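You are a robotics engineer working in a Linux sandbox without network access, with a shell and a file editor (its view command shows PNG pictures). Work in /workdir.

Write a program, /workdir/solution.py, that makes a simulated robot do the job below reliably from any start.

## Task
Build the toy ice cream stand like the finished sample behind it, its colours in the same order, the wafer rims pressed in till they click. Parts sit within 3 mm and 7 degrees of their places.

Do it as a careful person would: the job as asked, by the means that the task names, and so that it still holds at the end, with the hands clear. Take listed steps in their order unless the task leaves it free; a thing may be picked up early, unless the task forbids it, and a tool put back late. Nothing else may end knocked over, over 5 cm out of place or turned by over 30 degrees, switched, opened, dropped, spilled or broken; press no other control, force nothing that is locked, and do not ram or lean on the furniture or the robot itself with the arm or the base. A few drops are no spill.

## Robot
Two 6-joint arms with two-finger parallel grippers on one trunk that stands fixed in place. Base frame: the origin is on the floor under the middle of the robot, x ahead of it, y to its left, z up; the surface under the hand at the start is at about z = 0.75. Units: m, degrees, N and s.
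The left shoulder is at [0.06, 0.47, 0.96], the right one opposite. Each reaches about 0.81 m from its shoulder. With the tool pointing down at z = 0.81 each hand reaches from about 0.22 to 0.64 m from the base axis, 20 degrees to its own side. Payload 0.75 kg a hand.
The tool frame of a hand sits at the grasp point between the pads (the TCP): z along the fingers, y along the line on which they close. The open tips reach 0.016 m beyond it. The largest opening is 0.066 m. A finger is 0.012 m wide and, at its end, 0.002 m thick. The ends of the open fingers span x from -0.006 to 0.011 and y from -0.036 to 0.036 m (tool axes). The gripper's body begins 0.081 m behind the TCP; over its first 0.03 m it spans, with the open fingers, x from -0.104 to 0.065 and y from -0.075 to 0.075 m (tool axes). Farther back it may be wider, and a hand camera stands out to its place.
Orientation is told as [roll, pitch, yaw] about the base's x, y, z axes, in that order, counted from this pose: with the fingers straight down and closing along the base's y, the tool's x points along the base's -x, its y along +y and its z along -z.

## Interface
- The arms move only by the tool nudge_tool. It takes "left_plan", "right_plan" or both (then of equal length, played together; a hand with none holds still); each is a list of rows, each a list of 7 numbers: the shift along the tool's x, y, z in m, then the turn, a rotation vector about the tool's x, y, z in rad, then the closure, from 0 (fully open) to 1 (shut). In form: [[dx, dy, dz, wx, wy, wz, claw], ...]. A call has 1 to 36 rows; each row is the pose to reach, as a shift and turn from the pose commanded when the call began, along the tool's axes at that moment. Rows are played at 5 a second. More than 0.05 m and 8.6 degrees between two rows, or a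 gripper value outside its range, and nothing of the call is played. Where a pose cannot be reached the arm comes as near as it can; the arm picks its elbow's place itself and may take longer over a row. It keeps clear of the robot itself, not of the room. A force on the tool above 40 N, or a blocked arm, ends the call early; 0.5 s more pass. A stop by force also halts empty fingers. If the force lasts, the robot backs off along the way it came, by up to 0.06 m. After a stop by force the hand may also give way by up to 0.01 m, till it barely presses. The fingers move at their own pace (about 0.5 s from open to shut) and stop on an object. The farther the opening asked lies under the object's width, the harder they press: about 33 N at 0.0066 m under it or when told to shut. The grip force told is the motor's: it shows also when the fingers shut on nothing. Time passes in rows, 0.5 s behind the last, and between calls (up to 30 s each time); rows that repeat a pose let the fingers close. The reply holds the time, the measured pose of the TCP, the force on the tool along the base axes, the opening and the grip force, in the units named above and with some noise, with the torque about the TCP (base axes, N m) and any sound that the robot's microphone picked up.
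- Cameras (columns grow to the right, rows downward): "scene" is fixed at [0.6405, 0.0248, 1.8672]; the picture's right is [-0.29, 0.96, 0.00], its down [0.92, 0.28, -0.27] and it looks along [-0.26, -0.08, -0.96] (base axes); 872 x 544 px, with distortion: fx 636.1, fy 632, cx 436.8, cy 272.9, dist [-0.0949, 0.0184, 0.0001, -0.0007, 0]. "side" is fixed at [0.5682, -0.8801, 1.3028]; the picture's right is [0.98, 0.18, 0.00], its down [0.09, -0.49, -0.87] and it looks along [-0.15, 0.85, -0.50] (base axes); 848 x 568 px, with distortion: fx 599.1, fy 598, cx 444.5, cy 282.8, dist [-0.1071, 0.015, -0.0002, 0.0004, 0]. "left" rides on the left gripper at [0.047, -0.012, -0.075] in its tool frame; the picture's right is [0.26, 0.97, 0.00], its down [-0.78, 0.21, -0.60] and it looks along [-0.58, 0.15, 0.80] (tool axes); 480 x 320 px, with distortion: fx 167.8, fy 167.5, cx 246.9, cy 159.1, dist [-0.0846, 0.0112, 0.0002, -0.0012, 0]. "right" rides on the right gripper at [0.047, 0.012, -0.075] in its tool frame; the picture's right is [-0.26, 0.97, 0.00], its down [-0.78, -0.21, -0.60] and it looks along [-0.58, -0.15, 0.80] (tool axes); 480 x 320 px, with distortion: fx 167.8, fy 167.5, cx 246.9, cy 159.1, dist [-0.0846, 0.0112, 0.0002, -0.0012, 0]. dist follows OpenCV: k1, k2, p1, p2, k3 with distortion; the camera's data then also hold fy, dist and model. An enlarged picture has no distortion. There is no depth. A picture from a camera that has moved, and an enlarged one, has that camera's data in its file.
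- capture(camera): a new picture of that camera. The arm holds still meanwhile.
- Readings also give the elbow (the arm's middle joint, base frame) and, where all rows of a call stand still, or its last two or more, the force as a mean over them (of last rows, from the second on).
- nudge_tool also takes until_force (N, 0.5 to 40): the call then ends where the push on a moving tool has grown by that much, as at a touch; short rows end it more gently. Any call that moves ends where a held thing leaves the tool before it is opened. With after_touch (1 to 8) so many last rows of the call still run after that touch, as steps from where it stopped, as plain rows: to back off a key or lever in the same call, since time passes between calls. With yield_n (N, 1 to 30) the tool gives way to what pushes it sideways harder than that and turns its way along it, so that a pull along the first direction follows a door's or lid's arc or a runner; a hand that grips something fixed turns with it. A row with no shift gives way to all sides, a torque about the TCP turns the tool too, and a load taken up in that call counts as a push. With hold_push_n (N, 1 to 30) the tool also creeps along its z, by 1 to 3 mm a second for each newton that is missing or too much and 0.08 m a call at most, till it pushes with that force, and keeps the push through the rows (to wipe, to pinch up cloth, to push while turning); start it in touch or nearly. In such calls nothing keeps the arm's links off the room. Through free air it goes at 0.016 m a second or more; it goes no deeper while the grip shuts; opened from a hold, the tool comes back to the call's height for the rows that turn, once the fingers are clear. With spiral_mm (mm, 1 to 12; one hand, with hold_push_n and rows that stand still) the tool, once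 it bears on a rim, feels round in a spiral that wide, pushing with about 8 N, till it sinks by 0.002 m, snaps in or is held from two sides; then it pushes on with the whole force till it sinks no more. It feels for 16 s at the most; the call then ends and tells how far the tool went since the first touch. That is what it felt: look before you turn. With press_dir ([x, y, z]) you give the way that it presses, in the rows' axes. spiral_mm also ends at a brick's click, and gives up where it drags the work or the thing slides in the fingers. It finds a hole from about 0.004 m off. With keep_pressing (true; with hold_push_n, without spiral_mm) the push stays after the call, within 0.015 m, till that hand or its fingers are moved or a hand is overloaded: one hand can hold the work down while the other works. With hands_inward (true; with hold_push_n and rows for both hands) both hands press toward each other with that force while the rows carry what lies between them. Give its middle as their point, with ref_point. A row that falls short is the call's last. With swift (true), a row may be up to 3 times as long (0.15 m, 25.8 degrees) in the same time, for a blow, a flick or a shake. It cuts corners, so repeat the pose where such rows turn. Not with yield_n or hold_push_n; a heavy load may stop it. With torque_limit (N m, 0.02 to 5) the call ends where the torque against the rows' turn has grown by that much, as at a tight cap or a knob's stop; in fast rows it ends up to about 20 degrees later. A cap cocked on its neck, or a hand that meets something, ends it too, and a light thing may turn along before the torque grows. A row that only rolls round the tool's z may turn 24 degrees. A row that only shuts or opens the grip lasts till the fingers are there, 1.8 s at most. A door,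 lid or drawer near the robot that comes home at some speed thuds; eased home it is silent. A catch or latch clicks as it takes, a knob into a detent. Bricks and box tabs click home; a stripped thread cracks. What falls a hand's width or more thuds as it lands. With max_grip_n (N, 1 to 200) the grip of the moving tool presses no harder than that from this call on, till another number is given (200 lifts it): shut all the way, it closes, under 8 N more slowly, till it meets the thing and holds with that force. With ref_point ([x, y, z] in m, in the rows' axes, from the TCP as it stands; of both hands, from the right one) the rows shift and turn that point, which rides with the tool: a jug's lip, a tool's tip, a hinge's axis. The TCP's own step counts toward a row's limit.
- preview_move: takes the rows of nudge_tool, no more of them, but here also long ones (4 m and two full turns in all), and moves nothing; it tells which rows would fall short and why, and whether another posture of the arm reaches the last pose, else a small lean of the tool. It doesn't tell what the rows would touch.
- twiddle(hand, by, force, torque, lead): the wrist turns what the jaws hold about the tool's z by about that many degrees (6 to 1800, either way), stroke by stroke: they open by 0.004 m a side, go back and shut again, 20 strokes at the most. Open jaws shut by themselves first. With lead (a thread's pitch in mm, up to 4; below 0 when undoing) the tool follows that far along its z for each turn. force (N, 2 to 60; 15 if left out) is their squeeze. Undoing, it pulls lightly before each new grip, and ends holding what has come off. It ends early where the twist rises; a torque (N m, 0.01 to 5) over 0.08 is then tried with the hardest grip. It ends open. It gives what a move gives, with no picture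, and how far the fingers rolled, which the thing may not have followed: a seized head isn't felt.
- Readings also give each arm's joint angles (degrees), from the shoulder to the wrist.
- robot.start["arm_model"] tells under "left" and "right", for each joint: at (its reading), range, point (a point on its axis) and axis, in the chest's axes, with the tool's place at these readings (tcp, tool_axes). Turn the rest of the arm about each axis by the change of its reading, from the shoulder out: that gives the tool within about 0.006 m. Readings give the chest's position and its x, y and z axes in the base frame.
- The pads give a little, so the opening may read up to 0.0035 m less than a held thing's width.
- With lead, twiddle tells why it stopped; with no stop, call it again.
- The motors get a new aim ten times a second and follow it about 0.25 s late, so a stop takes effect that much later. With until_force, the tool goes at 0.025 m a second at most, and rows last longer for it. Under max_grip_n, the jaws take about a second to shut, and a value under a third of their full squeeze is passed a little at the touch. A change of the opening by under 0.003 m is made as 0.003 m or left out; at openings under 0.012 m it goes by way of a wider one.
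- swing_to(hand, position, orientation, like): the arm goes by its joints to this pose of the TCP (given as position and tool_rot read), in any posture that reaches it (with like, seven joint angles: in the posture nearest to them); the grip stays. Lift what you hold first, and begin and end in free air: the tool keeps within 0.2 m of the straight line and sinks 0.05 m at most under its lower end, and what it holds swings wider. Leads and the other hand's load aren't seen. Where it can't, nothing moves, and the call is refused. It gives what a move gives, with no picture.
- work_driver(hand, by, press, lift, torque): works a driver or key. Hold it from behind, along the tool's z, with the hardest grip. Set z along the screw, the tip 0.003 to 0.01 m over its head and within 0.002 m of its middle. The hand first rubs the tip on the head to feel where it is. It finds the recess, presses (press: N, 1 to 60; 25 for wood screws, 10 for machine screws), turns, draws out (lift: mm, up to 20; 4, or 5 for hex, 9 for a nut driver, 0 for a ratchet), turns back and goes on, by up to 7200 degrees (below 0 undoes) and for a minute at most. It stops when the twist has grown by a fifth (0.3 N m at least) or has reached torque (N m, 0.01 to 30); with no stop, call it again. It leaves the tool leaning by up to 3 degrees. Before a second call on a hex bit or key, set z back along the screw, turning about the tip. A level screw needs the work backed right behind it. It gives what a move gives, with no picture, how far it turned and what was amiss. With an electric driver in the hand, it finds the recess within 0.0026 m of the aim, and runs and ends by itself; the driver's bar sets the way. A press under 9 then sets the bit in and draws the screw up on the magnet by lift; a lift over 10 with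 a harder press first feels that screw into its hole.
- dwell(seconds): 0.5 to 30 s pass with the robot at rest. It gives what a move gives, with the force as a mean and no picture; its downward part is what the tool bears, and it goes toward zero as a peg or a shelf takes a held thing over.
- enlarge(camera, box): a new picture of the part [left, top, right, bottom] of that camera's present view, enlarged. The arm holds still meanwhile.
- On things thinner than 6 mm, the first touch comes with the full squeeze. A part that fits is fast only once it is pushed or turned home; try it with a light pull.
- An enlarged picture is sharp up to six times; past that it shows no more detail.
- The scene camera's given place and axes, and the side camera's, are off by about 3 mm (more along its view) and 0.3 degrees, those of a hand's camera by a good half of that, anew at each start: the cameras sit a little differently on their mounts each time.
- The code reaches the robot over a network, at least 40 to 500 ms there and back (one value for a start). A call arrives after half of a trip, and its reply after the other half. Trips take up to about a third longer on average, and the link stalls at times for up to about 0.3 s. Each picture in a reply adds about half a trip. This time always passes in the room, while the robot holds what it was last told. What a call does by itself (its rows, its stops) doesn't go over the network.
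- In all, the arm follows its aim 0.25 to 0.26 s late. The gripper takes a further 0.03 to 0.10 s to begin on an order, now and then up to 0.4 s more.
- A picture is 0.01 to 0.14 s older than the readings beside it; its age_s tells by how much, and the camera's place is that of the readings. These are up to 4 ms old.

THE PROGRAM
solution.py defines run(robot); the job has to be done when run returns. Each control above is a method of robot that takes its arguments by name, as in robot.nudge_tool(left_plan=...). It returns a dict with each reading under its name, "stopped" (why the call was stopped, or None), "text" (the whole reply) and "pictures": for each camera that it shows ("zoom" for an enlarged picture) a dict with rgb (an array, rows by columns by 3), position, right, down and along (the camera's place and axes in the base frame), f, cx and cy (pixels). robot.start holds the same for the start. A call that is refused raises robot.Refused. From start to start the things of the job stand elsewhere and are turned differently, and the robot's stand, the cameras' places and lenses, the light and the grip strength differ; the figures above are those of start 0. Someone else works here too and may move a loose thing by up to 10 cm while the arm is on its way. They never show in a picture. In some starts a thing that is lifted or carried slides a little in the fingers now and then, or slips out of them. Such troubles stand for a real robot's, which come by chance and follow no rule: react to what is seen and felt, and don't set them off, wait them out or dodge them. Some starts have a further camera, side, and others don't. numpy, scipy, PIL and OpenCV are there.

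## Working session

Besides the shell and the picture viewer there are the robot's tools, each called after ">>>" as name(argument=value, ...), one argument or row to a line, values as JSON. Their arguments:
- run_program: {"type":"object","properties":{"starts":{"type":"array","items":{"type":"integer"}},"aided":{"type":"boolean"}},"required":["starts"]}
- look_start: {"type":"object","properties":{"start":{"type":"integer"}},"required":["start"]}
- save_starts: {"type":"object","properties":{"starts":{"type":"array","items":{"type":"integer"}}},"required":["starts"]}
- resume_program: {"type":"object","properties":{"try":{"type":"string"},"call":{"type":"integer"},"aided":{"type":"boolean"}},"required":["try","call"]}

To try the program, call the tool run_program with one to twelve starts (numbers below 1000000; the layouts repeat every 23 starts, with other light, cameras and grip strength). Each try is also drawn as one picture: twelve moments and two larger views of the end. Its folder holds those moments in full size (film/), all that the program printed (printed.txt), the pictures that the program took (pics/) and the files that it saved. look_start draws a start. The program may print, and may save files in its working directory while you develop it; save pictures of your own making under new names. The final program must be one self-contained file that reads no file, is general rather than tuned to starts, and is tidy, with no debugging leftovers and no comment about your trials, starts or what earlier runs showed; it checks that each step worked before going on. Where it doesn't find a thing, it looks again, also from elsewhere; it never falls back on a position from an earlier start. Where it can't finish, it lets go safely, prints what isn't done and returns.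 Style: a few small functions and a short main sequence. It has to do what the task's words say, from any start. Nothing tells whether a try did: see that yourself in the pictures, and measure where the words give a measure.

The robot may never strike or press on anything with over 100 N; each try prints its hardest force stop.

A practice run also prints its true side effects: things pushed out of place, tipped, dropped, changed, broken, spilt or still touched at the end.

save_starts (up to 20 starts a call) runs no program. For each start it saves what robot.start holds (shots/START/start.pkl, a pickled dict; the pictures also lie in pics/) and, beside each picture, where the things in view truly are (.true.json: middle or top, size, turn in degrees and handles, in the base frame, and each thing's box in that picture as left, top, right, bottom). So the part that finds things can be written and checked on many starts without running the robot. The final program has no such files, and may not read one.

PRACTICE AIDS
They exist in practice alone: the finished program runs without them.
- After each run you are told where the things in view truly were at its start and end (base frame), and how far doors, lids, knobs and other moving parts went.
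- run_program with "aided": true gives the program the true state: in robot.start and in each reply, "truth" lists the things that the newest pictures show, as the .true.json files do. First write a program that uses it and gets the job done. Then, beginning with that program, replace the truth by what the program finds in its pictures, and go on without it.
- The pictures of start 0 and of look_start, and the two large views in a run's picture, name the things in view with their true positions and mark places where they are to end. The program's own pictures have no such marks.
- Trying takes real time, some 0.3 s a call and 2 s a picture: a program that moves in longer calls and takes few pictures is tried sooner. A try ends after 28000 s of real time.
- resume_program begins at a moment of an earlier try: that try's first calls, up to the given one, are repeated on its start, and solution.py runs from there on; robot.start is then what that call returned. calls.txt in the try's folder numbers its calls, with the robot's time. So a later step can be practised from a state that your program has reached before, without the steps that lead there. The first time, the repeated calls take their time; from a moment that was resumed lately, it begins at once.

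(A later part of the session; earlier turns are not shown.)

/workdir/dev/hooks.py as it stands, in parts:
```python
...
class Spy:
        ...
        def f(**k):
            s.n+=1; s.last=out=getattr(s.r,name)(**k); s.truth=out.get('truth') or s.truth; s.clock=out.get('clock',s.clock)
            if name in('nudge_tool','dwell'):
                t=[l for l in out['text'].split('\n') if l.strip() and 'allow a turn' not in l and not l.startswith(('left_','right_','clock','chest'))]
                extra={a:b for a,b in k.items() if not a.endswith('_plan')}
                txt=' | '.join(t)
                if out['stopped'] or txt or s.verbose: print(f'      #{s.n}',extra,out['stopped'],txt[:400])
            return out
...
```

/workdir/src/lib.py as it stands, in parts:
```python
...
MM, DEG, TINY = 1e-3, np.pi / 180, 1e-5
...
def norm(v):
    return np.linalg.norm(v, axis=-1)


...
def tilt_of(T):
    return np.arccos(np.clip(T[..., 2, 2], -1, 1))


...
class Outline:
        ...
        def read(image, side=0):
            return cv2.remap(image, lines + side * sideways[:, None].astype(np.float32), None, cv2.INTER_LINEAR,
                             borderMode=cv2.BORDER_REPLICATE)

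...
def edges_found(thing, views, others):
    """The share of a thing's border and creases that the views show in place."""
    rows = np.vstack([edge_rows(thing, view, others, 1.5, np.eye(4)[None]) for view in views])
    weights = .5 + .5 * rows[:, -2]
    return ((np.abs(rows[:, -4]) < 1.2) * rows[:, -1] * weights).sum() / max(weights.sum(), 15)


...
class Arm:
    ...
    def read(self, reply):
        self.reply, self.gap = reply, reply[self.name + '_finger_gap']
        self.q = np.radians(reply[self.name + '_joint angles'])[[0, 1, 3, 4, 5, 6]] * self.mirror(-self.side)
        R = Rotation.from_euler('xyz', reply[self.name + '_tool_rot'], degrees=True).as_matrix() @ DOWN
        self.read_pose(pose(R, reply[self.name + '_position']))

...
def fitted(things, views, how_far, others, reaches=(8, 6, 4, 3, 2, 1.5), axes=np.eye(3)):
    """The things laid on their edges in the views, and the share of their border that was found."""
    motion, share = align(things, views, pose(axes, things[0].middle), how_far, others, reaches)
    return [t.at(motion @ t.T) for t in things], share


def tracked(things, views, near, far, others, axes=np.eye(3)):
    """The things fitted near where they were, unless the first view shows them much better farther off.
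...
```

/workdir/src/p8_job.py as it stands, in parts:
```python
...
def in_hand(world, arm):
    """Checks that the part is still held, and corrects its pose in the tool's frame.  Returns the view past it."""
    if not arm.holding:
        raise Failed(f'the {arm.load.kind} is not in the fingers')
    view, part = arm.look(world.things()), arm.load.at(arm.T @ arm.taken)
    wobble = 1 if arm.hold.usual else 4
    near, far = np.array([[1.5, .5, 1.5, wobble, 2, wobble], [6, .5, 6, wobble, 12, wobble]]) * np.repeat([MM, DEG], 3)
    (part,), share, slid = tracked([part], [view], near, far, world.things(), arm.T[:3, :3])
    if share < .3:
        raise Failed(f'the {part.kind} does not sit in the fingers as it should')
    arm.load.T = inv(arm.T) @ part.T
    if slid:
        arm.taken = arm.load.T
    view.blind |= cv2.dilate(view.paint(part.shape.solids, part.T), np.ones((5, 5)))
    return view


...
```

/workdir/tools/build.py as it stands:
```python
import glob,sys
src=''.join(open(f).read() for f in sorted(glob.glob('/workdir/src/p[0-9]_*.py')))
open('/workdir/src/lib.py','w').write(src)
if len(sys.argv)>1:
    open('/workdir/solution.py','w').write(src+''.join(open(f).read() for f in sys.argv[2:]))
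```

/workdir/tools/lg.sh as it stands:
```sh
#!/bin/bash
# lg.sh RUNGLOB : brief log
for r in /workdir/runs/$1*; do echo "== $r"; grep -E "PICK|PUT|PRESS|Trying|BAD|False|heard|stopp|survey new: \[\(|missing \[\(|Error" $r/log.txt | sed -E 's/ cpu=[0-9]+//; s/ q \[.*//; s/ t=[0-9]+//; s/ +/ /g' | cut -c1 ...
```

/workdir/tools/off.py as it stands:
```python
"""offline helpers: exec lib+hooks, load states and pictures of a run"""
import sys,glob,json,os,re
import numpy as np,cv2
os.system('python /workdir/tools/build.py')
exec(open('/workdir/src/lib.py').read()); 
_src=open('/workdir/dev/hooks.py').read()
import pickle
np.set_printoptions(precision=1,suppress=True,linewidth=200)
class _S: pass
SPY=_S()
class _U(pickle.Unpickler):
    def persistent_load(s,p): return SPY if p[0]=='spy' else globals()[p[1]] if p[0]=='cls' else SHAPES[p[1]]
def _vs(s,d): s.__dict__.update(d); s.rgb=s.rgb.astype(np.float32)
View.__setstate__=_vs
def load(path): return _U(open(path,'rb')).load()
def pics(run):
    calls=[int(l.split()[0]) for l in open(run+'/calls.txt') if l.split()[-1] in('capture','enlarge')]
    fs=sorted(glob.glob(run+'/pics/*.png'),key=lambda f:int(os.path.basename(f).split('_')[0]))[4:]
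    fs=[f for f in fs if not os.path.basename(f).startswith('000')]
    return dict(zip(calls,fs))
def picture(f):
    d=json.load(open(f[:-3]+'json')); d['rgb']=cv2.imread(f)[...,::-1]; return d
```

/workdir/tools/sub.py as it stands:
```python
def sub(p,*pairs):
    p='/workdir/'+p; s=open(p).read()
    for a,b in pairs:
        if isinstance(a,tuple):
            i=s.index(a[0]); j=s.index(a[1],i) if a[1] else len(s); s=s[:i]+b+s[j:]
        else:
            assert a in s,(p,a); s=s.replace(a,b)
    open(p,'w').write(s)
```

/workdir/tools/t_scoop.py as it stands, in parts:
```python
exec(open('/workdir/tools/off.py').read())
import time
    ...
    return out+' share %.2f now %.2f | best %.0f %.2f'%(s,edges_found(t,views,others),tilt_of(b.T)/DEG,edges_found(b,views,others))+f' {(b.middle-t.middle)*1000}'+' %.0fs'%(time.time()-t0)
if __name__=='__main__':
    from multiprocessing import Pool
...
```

```bash
cd /workdir && cat > tools/t_hand.py <<'EOF'
exec(open('/workdir/tools/off.py').read())
def err(t,true): return (t.middle-true[0])*1000, tilt_of(t.T)/DEG-true[1]
def one(f):
    things,views,near,far,others,axes,true,what=load(f)
    if what!='hand' or not true: return None
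    (a,),s,j=tracked(things,views,near,far,others,axes)
    d=norm(a.middle-things[0].middle)*1000
    if d<2.2 or j: return None
    (b,),_=fitted([a],views,far,others,(4,3,2,1.5),axes)
    (c,),_=fitted(things,views,far*[.5,1,.5,1,1,1],others,(6,4,3,2,1.5),axes)
    return f.split('/')[-2]+' '+f.split('/')[-1][4:-4]+' moved %.1f '%d+' | '.join('%s %.1f e%.2f'%(*err(x,true),edges_found(x,views,others)) for x in (a,b,c))
if __name__=='__main__':
    from multiprocessing import Pool
    cv2.setNumThreads(1)
    for x in Pool(2).imap(one,sorted(glob.glob('/workdir/runs/03[0-9]_*/case*.pkl'))):
        if x: print(x)
EOF
export OMP_NUM_THREADS=1 OPENBLAS_NUM_THREADS=1; time python tools/t_hand.py
```

```text
030_start11 0077_cone moved 2.5 [-0.3 -0.9 -1.4] 0.3 e0.92 | [-0.4 -1.2 -1.1] 0.4 e0.87 | [-0.3 -0.9 -1.3] 0.4 e0.92
030_start11 0540_scoop moved 2.4 [0.1 0.1 0.5] -0.6 e0.88 | [-0.1  0.2  0.4] 2.6 e0.91 | [-0.1  0.1  0.5] 2.7 e0.91
030_start11 0543_scoop moved 2.3 [-0.2 -0.5  0.1] 0.0 e0.95 | [-0.3 -0.3 -0.1] 0.3 e0.92 | [-0.2 -0.5  0.1] 0.3 e0.95
030_start20 0436_rim moved 5.7 [-1.5  0.4  0.3] -2.0 e0.96 | [-1.5  0.3  0.1] 0.6 e0.97 | [-1.5  0.3  0.2] 0.8 e0.98
030_start20 0440_rim moved 5.7 [-0.8 -0.   1.3] -2.7 e0.95 | [-0.8 -0.1  0.9] -0.5 e0.97 | [-0.7 -0.1  1. ] -0.0 e0.97
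030_start7 0370_cone moved 5.1 [ 0.7 -0.5  0.8] -0.3 e0.96 | [ 2.4 -2.5 -0.3] -3.0 e0.94 | [ 2.5 -2.5 -0.3] -3.0 e0.97
030_start7 0561_cone moved 2.3 [-0.3 -0.2  0.1] 0.1 e0.87 | [-0.3 -0.2  0.2] 0.1 e0.87 | [-0.3 -0.2  0.1] 0.1 e0.88
030_start7 0565_cone moved 2.5 [ 1.4  1.  -0.8] 0.1 e0.75 | [ 1.3  1.  -0.8] 0.2 e0.76 | [ 1.4  1.  -0.8] 0.1 e0.75
030_start7 0572_cone moved 2.3 [ 1.5  1.  -0.8] -0.6 e0.64 | [ 4.3  4.6 -2.7] 2.1 e0.51 | [ 3.3  3.  -2. ] 1.4 e0.50
030_start7 0755_rim moved 2.4 [-0.   0.1  1. ] 0.3 e0.96 | [-0.   0.1  0.9] 0.3 e0.96 | [-0.   0.1  0.9] 0.4 e0.96
030_start7 0759_rim moved 2.5 [0.2 0.1 0.9] -0.8 e0.98 | [0.2 0.1 0.8] -0.8 e0.97 | [0.2 0.1 0.9] -0.8 e0.98
031_start0 0554_scoop moved 2.3 [1.1 0.5 0.1] -1.1 e0.81 | [1.1 0.5 0.1] -0.7 e0.81 | [1.1 0.5 0.1] -0.8 e0.81
031_start0 0560_scoop moved 2.7 [0.7 0.2 0.3] 0.1 e0.85 | [0.9 0.1 0.7] 1.8 e0.87 | [0.8 0.1 0.7] 1.9 e0.88
031_start0 0567_scoop moved 2.6 [ 0.1  0.9 -0.1] -0.3 e0.79 | [0.3 0.9 0.4] -0.3 e0.84 | [0.2 0.9 0.2] -0.6 e0.84
031_start2 0139_pillar moved 2.8 [0.2 0.3 0.4] 0.4 e0.77 | [0.3 0.1 0.1] 0.4 e0.77 | [ 0.2  0.1 -0. ] 0.5 e0.77
031_start2 0373_rim moved 2.4 [-0.1 -0.4  1.5] -1.7 e0.88 | [-0.  -0.5  1.1] 0.2 e0.86 | [-0.  -0.5  1.1] 0.1 e0.87
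031_start2 0380_rim moved 2.5 [ 0.9 -1.   0.2] -2.5 e0.89 | [ 1.  -1.1 -0.2] -0.6 e0.87 | [ 1.  -1.  -0.2] -0.6 e0.89
031_start7 0442_rim moved 2.6 [-0.2 -0.3  0.5] 0.3 e0.97 | [-0.2 -0.3  0.5] 0.4 e0.97 | [-0.2 -0.3  0.5] 0.4 e0.97
031_start7 0446_rim moved 2.6 [0.7 0.6 1. ] -0.7 e0.95 | [0.7 0.6 1. ] -0.7 e0.95 | [0.7 0.6 1. ] -0.7 e0.95
031_start7 0485_rim moved 3.6 [-0.1  0.2  0.5] 0.4 e0.85 | [-0.   0.1  0.3] 0.3 e0.84 | [-0.   0.1  0.4] 0.4 e0.84
031_start7 0492_rim moved 3.7 [0.7 0.1 0.8] -0.6 e0.96 | [ 0.7 -0.   0.7] -0.4 e0.97 | [ 0.7 -0.   0.7] -0.4 e0.95
031_start7 0543_scoop moved 2.3 [0.5 0.9 1.9] -162.6 e0.59 | [ 0.7 -0.2  4.4] -159.4 e0.53 | [0.6 0.6 3.9] -156.0 e0.56
034_start10 0197_deck moved 3.6 [1.4 1.8 0.9] -0.1 e0.99 | [1.5 1.8 1. ] -0.2 e0.99 | [1.4 1.8 1. ] -0.2 e0.99
034_start10 0201_deck moved 3.8 [-0.   0.8  0.6] 0.5 e0.99 | [-0.   0.8  0.7] 0.5 e0.99 | [-0.   0.8  0.7] 0.5 e0.99
034_start10 0208_deck moved 3.6 [0.1 0.5 0.3] 0.2 e0.98 | [0.1 0.5 0.4] 0.2 e0.98 | [0.1 0.5 0.4] 0.2 e0.98
034_start10 0318_rim moved 3.5 [-0.5  0.8  0.7] -3.1 e0.89 | [-0.4  0.5 -0.4] 0.8 e0.89 | [-0.4  0.5 -0.4] 1.1 e0.87
034_start10 0324_rim moved 3.5 [-0.8 -0.   1.1] -4.9 e0.88 | [-0.7 -0.3  0.3] -1.0 e0.87 | [-0.7 -0.3  0.3] -1.0 e0.87
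034_start3 0213_cone moved 2.3 [-0.6  1.2 -1.3] -0.3 e0.85 | [-0.7  1.3 -1.6] -0.3 e0.85 | [-0.7  1.3 -1.5] -0.3 e0.85
034_start3 0349_rim moved 3.2 [-0.9 -0.8  4.2] -7.8 e0.70 | [-0.1 -1.   1.7] -1.0 e0.85 | [-0.1 -1.   1.8] -1.2 e0.86
034_start3 0356_rim moved 4.1 [-0.8  0.3  3.2] -7.7 e0.89 | [-0.3 -0.1  1.5] -1.1 e0.88 | [-0.4 -0.1  1.6] -1.0 e0.87
034_start3 0361_rim moved 3.5 [-0.6 -0.4  3.3] -7.5 e0.71 | [ 0.2 -0.7  0.8] -0.6 e0.87 | [ 0.1 -0.7  0.8] -0.6 e0.86
034_start3 0365_rim moved 3.8 [-0.8 -0.2  3.1] -6.2 e0.88 | [-0.4 -0.5  1.7] -2.1 e0.87 | [-0.5 -0.5  1.8] -2.5 e0.88
034_start3 0371_rim moved 3.5 [-0.2 -0.6  3.7] -4.6 e0.71 | [ 0.6 -0.9  1.4] 0.9 e0.81 | [ 0.5 -0.9  1.4] 1.1 e0.82
034_start3 0376_rim moved 4.2 [-0.4 -0.4  2.5] -5.4 e0.90 | [ 0.  -0.7  1. ] -0.3 e0.89 | [ 0.  -0.7  1. ] -0.2 e0.90
034_start3 0380_rim moved 3.4 [-1.  -0.4  2.8] -4.4 e0.80 | [-0.3 -0.7  0.7] 0.3 e0.84 | [-0.3 -0.7  0.8] 0.1 e0.86
034_start3 0387_rim moved 4.2 [-0.9  0.   2.5] -4.9 e0.87 | [-0.6 -0.1  1.4] -1.0 e0.85 | [-0.7 -0.2  1.5] -1.2 e0.87
034_start5 0185_cone moved 3.1 [ 0.  -1.7 -1.2] 1.0 e0.74 | [-0.  -2.1 -1.8] 1.8 e0.78 | [-0.  -1.9 -1.4] 1.0 e0.77
034_start5 0187_cone moved 3.6 [ 1.6 -0.7 -2.8] 2.3 e0.82 | [ 1.8 -0.8 -3.4] 3.1 e0.82 | [ 1.7 -0.8 -3. ] 2.4 e0.80
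034_start5 0191_cone moved 3.3 [ 0.7  0.  -2.1] 2.2 e0.84 | [ 0.8 -0.  -2.6] 2.8 e0.85 | [ 0.7 -0.  -2.3] 2.3 e0.85
034_start5 0302_cone moved 2.7 [-0.  -0.8 -2.4] 0.7 e0.86 | [-0.2 -0.7 -2.8] 0.7 e0.87 | [-0.1 -0.8 -2.6] 0.7 e0.86
034_start5 0306_cone moved 3.0 [ 2.4 -0.8 -1.3] -0.6 e0.69 | [ 2.9 -0.7 -1.6] -0.5 e0.70 | [ 2.6 -0.9 -1.5] -0.6 e0.70
034_start9 0143_deck moved 2.9 [-0.2 -0.8  0.2] -0.5 e0.92 | [-0.2 -0.7  0.2] -0.5 e0.93 | [-0.2 -0.7  0.2] -0.5 e0.92
034_start9 0150_deck moved 2.7 [ 0.3 -0.7  0.6] 0.4 e0.98 | [ 0.3 -0.6  0.7] 0.3 e0.98 | [ 0.3 -0.6  0.7] 0.3 e0.98
034_start9 0152_deck moved 2.7 [ 0.4 -0.7 -0.1] 0.1 e0.98 | [ 0.4 -0.7 -0.1] 0.1 e0.98 | [ 0.4 -0.7 -0.1] 0.1 e0.98
034_start9 0158_deck moved 2.7 [ 0.8 -0.4  0.3] 0.1 e0.96 | [ 0.8 -0.3  0.3] 0.3 e0.96 | [ 0.8 -0.3  0.3] 0.2 e0.96
034_start9 0211_cone moved 2.5 [ 1.1 -1.8 -1.3] -0.3 e0.94 | [ 1.4 -2.  -3.7] -4.0 e0.93 | [ 1.4 -1.9 -2.8] -2.5 e0.91
034_start9 0215_cone moved 2.4 [ 0.1 -1.4 -1.7] -0.2 e0.98 | [ 1.  -3.2 -2.5] 3.3 e1.00 | [ 0.8 -2.9 -2.4] 2.6 e0.98
034_start9 0467_scoop moved 2.4 [-1.5  0.1  0.7] -0.5 e0.93 | [-1.7 -0.1  1.1] 2.3 e0.85 | [-1.7 -0.1  1. ] 1.9 e0.89
034_start9 0474_scoop moved 2.3 [-0.7  0.5  0.8] -0.4 e0.88 | [-0.7  0.6  0.8] 0.9 e0.87 | [-0.6  0.6  0.7] 1.2 e0.89
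real	0m16.722s
user	0m28.061s
sys	0m4.147s
```

```bash
cd /workdir && cat > /tmp/e5.py <<'EOF'
import sys; sys.path.insert(0,'tools')
from sub import sub
sub('src/p8_job.py',
("    wobble = 1 if arm.hold.usual else 4\n","    wobble, pitch = 1 if arm.hold.usual else 4, 8 if part.kind == 'rim' else 2\n"),
("[1.5, .5, 1.5, wobble, 2, wobble]","[1.5, .5, 1.5, wobble, pitch, wobble]"))
EOF
python /tmp/e5.py; python tools/build.py x dev/hooks.py
```

```text
(no output)
```

>>> run_program(
  starts=[4,12,14,15,16],
  aided=true,
)

```text
start 4: the program ran to its end; ended at 1098 s after 625 calls; force stops 0; side effects: none; picture: runs/035_start4/film.png
truly, at the start (base frame, m): stand base middle [0.547, 0.036, 0.758], turned -84.0 degrees; cone deck middle [0.398, 0.088, 0.755], turned -80.0 degrees; stand pillar middle [0.712, -0.131, 0.79], turned 88.0 degrees; stand pillar middle [0.425, -0.268, 0.79], turned -69.0 degrees; wafer cone middle [0.248, 0.331, 0.762], turned 57.0 degrees; ice cream scoop middle [0.346, -0.088, 0.776], turned -90.0 degrees; wafer cone middle [0.635, 0.359, 0.762], turned -169.0 degrees; ice cream scoop middle [0.422, -0.362, 0.776], turned 92.0 degrees; wafer cone middle [0.485, 0.05, 0.763], turned 154.0 degrees; ice cream scoop middle [0.36, -0.166, 0.776], turned -44.0 degrees; wafer rim middle [0.401, 0.376, 0.758], turned -113.0 degrees; wafer rim middle [0.311, 0.352, 0.758], turned -56.0 degrees; wafer rim middle [0.405, 0.267, 0.758], turned -70.0 degrees; wooden cone stand middle [0.537, 0.35, 0.783], turned -90.0 degrees; peg board middle [0.537, -0.25, 0.759], turned -90.0 degrees
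truly, at the end (base frame, m): stand base middle [0.544, 0.035, 0.758], turned -84.0 degrees; cone deck middle [0.544, 0.034, 0.823], turned -84.0 degrees; stand pillar middle [0.556, -0.073, 0.794], turned 156.0 degrees; stand pillar middle [0.533, 0.142, 0.794], turned -144.0 degrees; wafer cone middle [0.537, 0.102, 0.811], turned -84.0 degrees; ice cream scoop middle [0.537, 0.102, 0.866], turned -33.0 degrees; wafer cone middle [0.544, 0.034, 0.811], turned -144.0 degrees; ice cream scoop middle [0.544, 0.033, 0.867], turned -135.0 degrees; wafer cone middle [0.552, -0.034, 0.811], turned -84.0 degrees; ice cream scoop middle [0.552, -0.033, 0.867], turned -133.0 degrees; wafer rim middle [0.537, 0.102, 0.846], turned 156.0 degrees; wafer rim middle [0.544, 0.034, 0.846], turned -143.0 degrees; wafer rim middle [0.552, -0.034, 0.846], turned -144.0 degrees; crocodile tail middle [0.324, -0.6, 0.77], turned -94.0 degrees; crocodile back middle [0.427, -0.59, 0.768], turned -88.0 degrees; wheel axle middle [0.307, -0.79, 0.772], turned -86.0 degrees
The stand is built.
END calls 625 clock 1096.4 cpu 131

start 12: the program ran to its end; ended at 1262 s after 658 calls; force stops 0; side effects: none; picture: runs/035_start12/film.png
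truly, at the start (base frame, m): stand base middle [0.527, 0.054, 0.758], turned -88.0 degrees; cone deck middle [0.382, 0.045, 0.755], turned 90.0 degrees; stand pillar middle [0.445, -0.112, 0.79], turned -61.0 degrees; stand pillar middle [0.294, 0.018, 0.79], turned -27.0 degrees; wafer cone middle [0.558, 0.209, 0.762], turned 87.0 degrees; ice cream scoop middle [0.316, -0.18, 0.776], turned -166.0 degrees; wafer cone middle [0.589, 0.499, 0.762], turned 109.0 degrees; ice cream scoop middle [0.636, 0.094, 0.776], turned 168.0 degrees; wafer cone middle [0.381, 0.016, 0.772], turned -176.0 degrees; ice cream scoop middle [0.418, -0.259, 0.776], turned 3.0 degrees; wafer rim middle [0.337, 0.431, 0.758], turned -75.0 degrees; wafer rim middle [0.342, 0.291, 0.758], turned -108.0 degrees; wafer rim middle [0.429, 0.272, 0.758], turned -88.0 degrees; wooden cone stand middle [0.545, 0.355, 0.783], turned -88.0 degrees; peg board middle [0.537, -0.25, 0.759], turned -90.0 degrees
truly, at the end (base frame, m): stand base middle [0.526, 0.053, 0.758], turned -88.0 degrees; cone deck middle [0.527, 0.053, 0.823], turned 92.0 degrees; stand pillar middle [0.53, -0.055, 0.794], turned 32.0 degrees; stand pillar middle [0.523, 0.161, 0.794], turned -28.0 degrees; wafer cone middle [0.529, -0.015, 0.811], turned 92.0 degrees; ice cream scoop middle [0.525, 0.121, 0.867], turned -43.0 degrees; wafer cone middle [0.527, 0.053, 0.811], turned -88.0 degrees; ice cream scoop middle [0.643, -0.002, 0.774], turned -65.0 degrees; wafer cone middle [0.525, 0.121, 0.811], turned 32.0 degrees; ice cream scoop middle [0.53, -0.016, 0.867], turned 106.0 degrees; wafer rim middle [0.529, -0.015, 0.846], turned 152.0 degrees; wafer rim middle [0.527, 0.053, 0.846], turned 33.0 degrees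; wafer rim middle [0.525, 0.121, 0.846], turned -148.0 degrees; crocodile tail middle [0.324, -0.6, 0.77], turned -94.0 degrees; crocodile back middle [0.427, -0.59, 0.768], turned -88.0 degrees; wheel axle middle [0.307, -0.79, 0.772], turned -86.0 degrees
Trying again: the scoop is not where it was
Not done: scoop 2
END calls 658 clock 1260.4 cpu 208

start 14: the program ran to its end; ended at 901 s after 590 calls; force stops 0; side effects: none; picture: runs/035_start14/film.png
truly, at the start (base frame, m): stand base middle [0.513, 0.022, 0.758], turned -96.0 degrees; cone deck middle [0.384, 0.04, 0.755], turned 81.0 degrees; stand pillar middle [0.272, 0.011, 0.79], turned -129.0 degrees; stand pillar middle [0.631, 0.06, 0.79], turned -151.0 degrees; wafer cone middle [0.366, 0.362, 0.762], turned -120.0 degrees; ice cream scoop middle [0.674, -0.212, 0.776], turned -75.0 degrees; wafer cone middle [0.551, 0.174, 0.771], turned -29.0 degrees; ice cream scoop middle [0.437, -0.395, 0.776], turned -3.0 degrees; wafer cone middle [0.636, 0.27, 0.762], turned -65.0 degrees; ice cream scoop middle [0.31, -0.151, 0.776], turned -96.0 degrees; wafer rim middle [0.428, 0.444, 0.758], turned -89.0 degrees; wafer rim middle [0.43, 0.35, 0.758], turned -81.0 degrees; wafer rim middle [0.409, 0.25, 0.758], turned -62.0 degrees; wooden cone stand middle [0.569, 0.336, 0.783], turned -113.0 degrees; peg board middle [0.537, -0.25, 0.759], turned -90.0 degrees
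truly, at the end (base frame, m): stand base middle [0.512, 0.021, 0.758], turned -96.0 degrees; cone deck middle [0.513, 0.021, 0.823], turned 84.0 degrees; stand pillar middle [0.5, -0.087, 0.794], turned 24.0 degrees; stand pillar middle [0.524, 0.128, 0.794], turned -96.0 degrees; wafer cone middle [0.52, 0.088, 0.811], turned -96.0 degrees; ice cream scoop middle [0.521, 0.088, 0.867], turned -119.0 degrees; wafer cone middle [0.513, 0.021, 0.811], turned -96.0 degrees; ice cream scoop middle [0.512, 0.021, 0.867], turned -161.0 degrees; wafer cone middle [0.505, -0.047, 0.811], turned -36.0 degrees; ice cream scoop middle [0.506, -0.046, 0.867], turned 134.0 degrees; wafer rim middle [0.513, 0.021, 0.846], turned -36.0 degrees; wafer rim middle [0.52, 0.088, 0.846], turned -155.0 degrees; wafer rim middle [0.505, -0.047, 0.846], turned -155.0 degrees; crocodile tail middle [0.324, -0.6, 0.77], turned -94.0 degrees; crocodile back middle [0.427, -0.59, 0.768], turned -88.0 degrees; wheel axle middle [0.307, -0.79, 0.772], turned -86.0 degrees
Trying again: the pillar is not where it was
The stand is built.
END calls 590 clock 899.6 cpu 131

start 15: the program ran to its end; ended at 1035 s after 556 calls; force stops 0; side effects: none; picture: runs/035_start15/film.png
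truly, at the start (base frame, m): stand base middle [0.508, 0.063, 0.758], turned -90.0 degrees; cone deck middle [0.329, 0.038, 0.755], turned -109.0 degrees; stand pillar middle [0.615, -0.027, 0.79], turned -36.0 degrees; stand pillar middle [0.469, -0.314, 0.79], turned 56.0 degrees; wafer cone middle [0.511, 0.537, 0.759], turned 171.0 degrees; ice cream scoop middle [0.385, -0.163, 0.776], turned -152.0 degrees; wafer cone middle [0.308, 0.334, 0.762], turned 175.0 degrees; ice cream scoop middle [0.285, -0.177, 0.776], turned -74.0 degrees; wafer cone middle [0.5, 0.291, 0.764], turned 115.0 degrees; ice cream scoop middle [0.646, -0.292, 0.776], turned 82.0 degrees; wafer rim middle [0.375, 0.438, 0.758], turned -30.0 degrees; wafer rim middle [0.462, 0.343, 0.758], turned -95.0 degrees; wafer rim middle [0.446, 0.26, 0.758], turned -81.0 degrees; peg board middle [0.537, -0.25, 0.759], turned -90.0 degrees; wooden cone stand middle [0.57, 0.323, 0.783], turned -101.0 degrees
truly, at the end (base frame, m): stand base middle [0.508, 0.062, 0.758], turned -90.0 degrees; cone deck middle [0.509, 0.062, 0.823], turned 90.0 degrees; stand pillar middle [0.508, 0.17, 0.794], turned 30.0 degrees; stand pillar middle [0.509, -0.046, 0.794], turned -90.0 degrees; wafer cone middle [0.509, 0.062, 0.811], turned 90.0 degrees; ice cream scoop middle [0.509, 0.13, 0.867], turned -179.0 degrees; wafer cone middle [0.509, 0.13, 0.811], turned -90.0 degrees; ice cream scoop middle [0.51, 0.062, 0.867], turned -82.0 degrees; wafer cone middle [0.509, -0.006, 0.811], turned 90.0 degrees; ice cream scoop middle [0.51, -0.005, 0.866], turned 111.0 degrees; wafer rim middle [0.509, -0.006, 0.846], turned 87.0 degrees; wafer rim middle [0.509, 0.13, 0.846], turned -92.0 degrees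; wafer rim middle [0.509, 0.062, 0.846], turned -29.0 degrees; crocodile tail middle [0.324, -0.6, 0.77], turned -94.0 degrees; crocodile back middle [0.427, -0.59, 0.768], turned -88.0 degrees; wheel axle middle [0.307, -0.79, 0.772], turned -86.0 degrees
The stand is built.
END calls 556 clock 1032.8 cpu 140

start 16: the program ran to its end; ended at 1016 s after 556 calls; force stops 0; side effects: none; picture: runs/035_start16/film.png
truly, at the start (base frame, m): stand base middle [0.466, 0.065, 0.758], turned -80.0 degrees; cone deck middle [0.302, -0.08, 0.755], turned -100.0 degrees; stand pillar middle [0.418, -0.114, 0.79], turned -157.0 degrees; stand pillar middle [0.66, -0.267, 0.79], turned 64.0 degrees; wafer cone middle [0.316, 0.414, 0.762], turned -149.0 degrees; ice cream scoop middle [0.365, -0.31, 0.776], turned 120.0 degrees; wafer cone middle [0.507, 0.198, 0.762], turned 66.0 degrees; ice cream scoop middle [0.664, -0.181, 0.776], turned 86.0 degrees; wafer cone middle [0.351, 0.206, 0.762], turned -108.0 degrees; ice cream scoop middle [0.589, -0.153, 0.776], turned 74.0 degrees; wafer rim middle [0.377, 0.468, 0.758], turned 33.0 degrees; wafer rim middle [0.346, 0.292, 0.758], turned -116.0 degrees; wafer rim middle [0.305, 0.217, 0.758], turned -99.0 degrees; wooden cone stand middle [0.487, 0.35, 0.783], turned -90.0 degrees; peg board middle [0.487, -0.25, 0.759], turned -90.0 degrees; approved sample middle [0.702, 0.05, 0.846], turned -90.0 degrees
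truly, at the end (base frame, m): stand base middle [0.466, 0.064, 0.758], turned -80.0 degrees; cone deck middle [0.466, 0.064, 0.823], turned -80.0 degrees; stand pillar middle [0.446, 0.17, 0.794], turned 100.0 degrees; stand pillar middle [0.485, -0.042, 0.794], turned 160.0 degrees; wafer cone middle [0.478, -0.003, 0.811], turned 100.0 degrees; ice cream scoop middle [0.454, 0.13, 0.867], turned -124.0 degrees; wafer cone middle [0.454, 0.131, 0.811], turned -20.0 degrees; ice cream scoop middle [0.467, 0.064, 0.867], turned 122.0 degrees; wafer cone middle [0.466, 0.064, 0.811], turned -20.0 degrees; ice cream scoop middle [0.478, -0.004, 0.867], turned 120.0 degrees; wafer rim middle [0.454, 0.131, 0.846], turned -81.0 degrees; wafer rim middle [0.478, -0.003, 0.846], turned 160.0 degrees; wafer rim middle [0.466, 0.064, 0.846], turned 37.0 degrees; crocodile tail middle [0.274, -0.6, 0.77], turned -94.0 degrees; crocodile back middle [0.377, -0.59, 0.768], turned -88.0 degrees; wheel axle middle [0.257, -0.79, 0.772], turned -86.0 degrees
The stand is built.
END calls 556 clock 1013.8 cpu 140
```

```bash
cd /workdir && wc -l src/p*.py && tools/lg.sh 035_start12 | tail -60
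```

```text
  278 src/p1_geometry.py
  262 src/p2_pictures.py
  221 src/p3_arm.py
  206 src/p4_finding.py
   60 src/p5_calibration.py
  246 src/p6_planning.py
  226 src/p7_world.py
  360 src/p8_job.py
 1859 total
== /workdir/runs/035_start12
#64 PICK scoop green [636.3 91.9 775.8] tilt 0 left usual [ 0 26 0 0 7 30] w 48.0 tool 30
 #70 refit scoop [ 0. -0. -0.][-0. 0. -0.] share 0.00 BAD ERR[-6.6 96.2 1.8] -116.0 - !!
Trying again: the scoop is not where it was
 #74 survey new: [('scoop', [643.0, -4.0, 774.0], 117)] missing []
#74 PICK cone brown [558.6 206.9 761.1] tilt 72 left IMPROV [ 0. 68.2 6.5 -3.6 7.9 81.9] w 49.6 tool 24
#86 PUT None [473.3 324.6 750.8]
#101 PICK pillar red [ 444.5 -114.2 790. ] tilt 0 right usual [ 0 48 0 0 9 20] w 23.8 tool 20
#114 PUT base [531.3 -56.1 753.8]
#136 PICK pillar red [293.8 16.1 790. ] tilt 0 left usual [ 0 48 0 0 9 10] w 23.8 tool 10
#149 PUT base [522.2 159.1 753.7]
#172 PICK cone brown [380.5 14.1 771.8] tilt 72 left usual [ 0 69 30 0 10 70] w 54.0 tool 2
#187 PUT None [290. 180.9 750.8]
#201 PICK deck teal [381.5 42.8 755. ] tilt 0 left usual [ 0 5 0 0 -1 20] w 55.8 tool 20
#214 PUT base [525.4 50.6 817.6]
 #218 refit base [0. 0. 0.][ 0. 0. -0.] share 0.00 BAD ERR[-0.5 -0.3 -0.5] 0.0 -0.2
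 #225 refit base [0. 0. 0.][0. 0. 0.] share 0.15 BAD ERR[-0.1 -0.5 -0.5] 0.0 -0.4
#233 PICK cone brown [590.1 497.7 760.2] tilt 71 left IMPROV [ 0. 69. -6.8 -4. 10. -69.6] w 50.0 tool 19
#245 PUT None [443. -52.1 750.8]
#266 PICK cone brown [448. 352.9 761.8] tilt 72 left usual [ 0 69 30 0 10 -40] w 54.0 tool 32
#278 PUT base [527.5 -17.2 775.6]
#297 PICK cone brown [411.2 -52.6 761.6] tilt 72 left usual [ 0 69 30 0 10 -40] w 54.0 tool 32
#310 PUT base [526.3 51.1 775.6]
#330 PICK cone brown [291.9 147.7 761.2] tilt 72 left usual [ 0 69 30 0 10 -40] w 54.0 tool 32
#342 PUT base [523.4 119.5 775.6]
#362 PICK rim tan [337.6 429.4 758.5] tilt 0 left usual [ 0. 12.7 0. 0. 8. -30. ] w 50.9 tool 30
#374 PUT base [527.4 -16.6 836.7]
#391 PRESS 1
 #403 {} None heard: snap
#418 PICK rim tan [342.5 289.4 758.5] tilt 0 left usual [ 0. 12.7 0. 0. 8. -20. ] w 50.9 tool 20
#429 PUT base [526.7 51.1 836.9]
#449 PRESS 0
 #461 {} None heard: snap
#467 PICK rim tan [429.5 269.9 758.5] tilt 0 left usual [ 0. 12.7 0. 0. 8. 10. ] w 50.9 tool 10
#480 PUT base [524.8 119.6 836.8]
#497 PRESS -1
 #506 {} None heard: snap
#512 PICK scoop pink [ 316. -181.6 775.8] tilt 0 left usual [ 0 26 0 0 7 -40] w 48.0 tool 40
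#527 PUT base [525.1 118.2 839.6]
#544 PICK scoop purple [ 417.5 -260.3 775.7] tilt 0 right usual [ 0 26 0 0 7 -30] w 48.0 tool 30
#557 PUT base [530.5 -16.6 839.8]
 #618 survey new: [('scoop', [643.0, -4.0, 774.0], 117)] missing []
 #658 survey new: [('scoop', [643.0, -4.0, 774.0], 117)] missing []
      TRUE base [0.526, 0.053, 0.758] -88.0 de(0,1,73;0,0) pi(108,0,44;0,0) pi(-108,1,44;0,0) co(68,1,61;0,0) sc(-68,1,117;-15,0) co(0,1,61;0,0) co(-68,1,61;0,0) sc(69,2,117;14,0) ri(68,1,96;0,0) ri(0,1,96;1,0) ri(-68,1,96;0,0)
```

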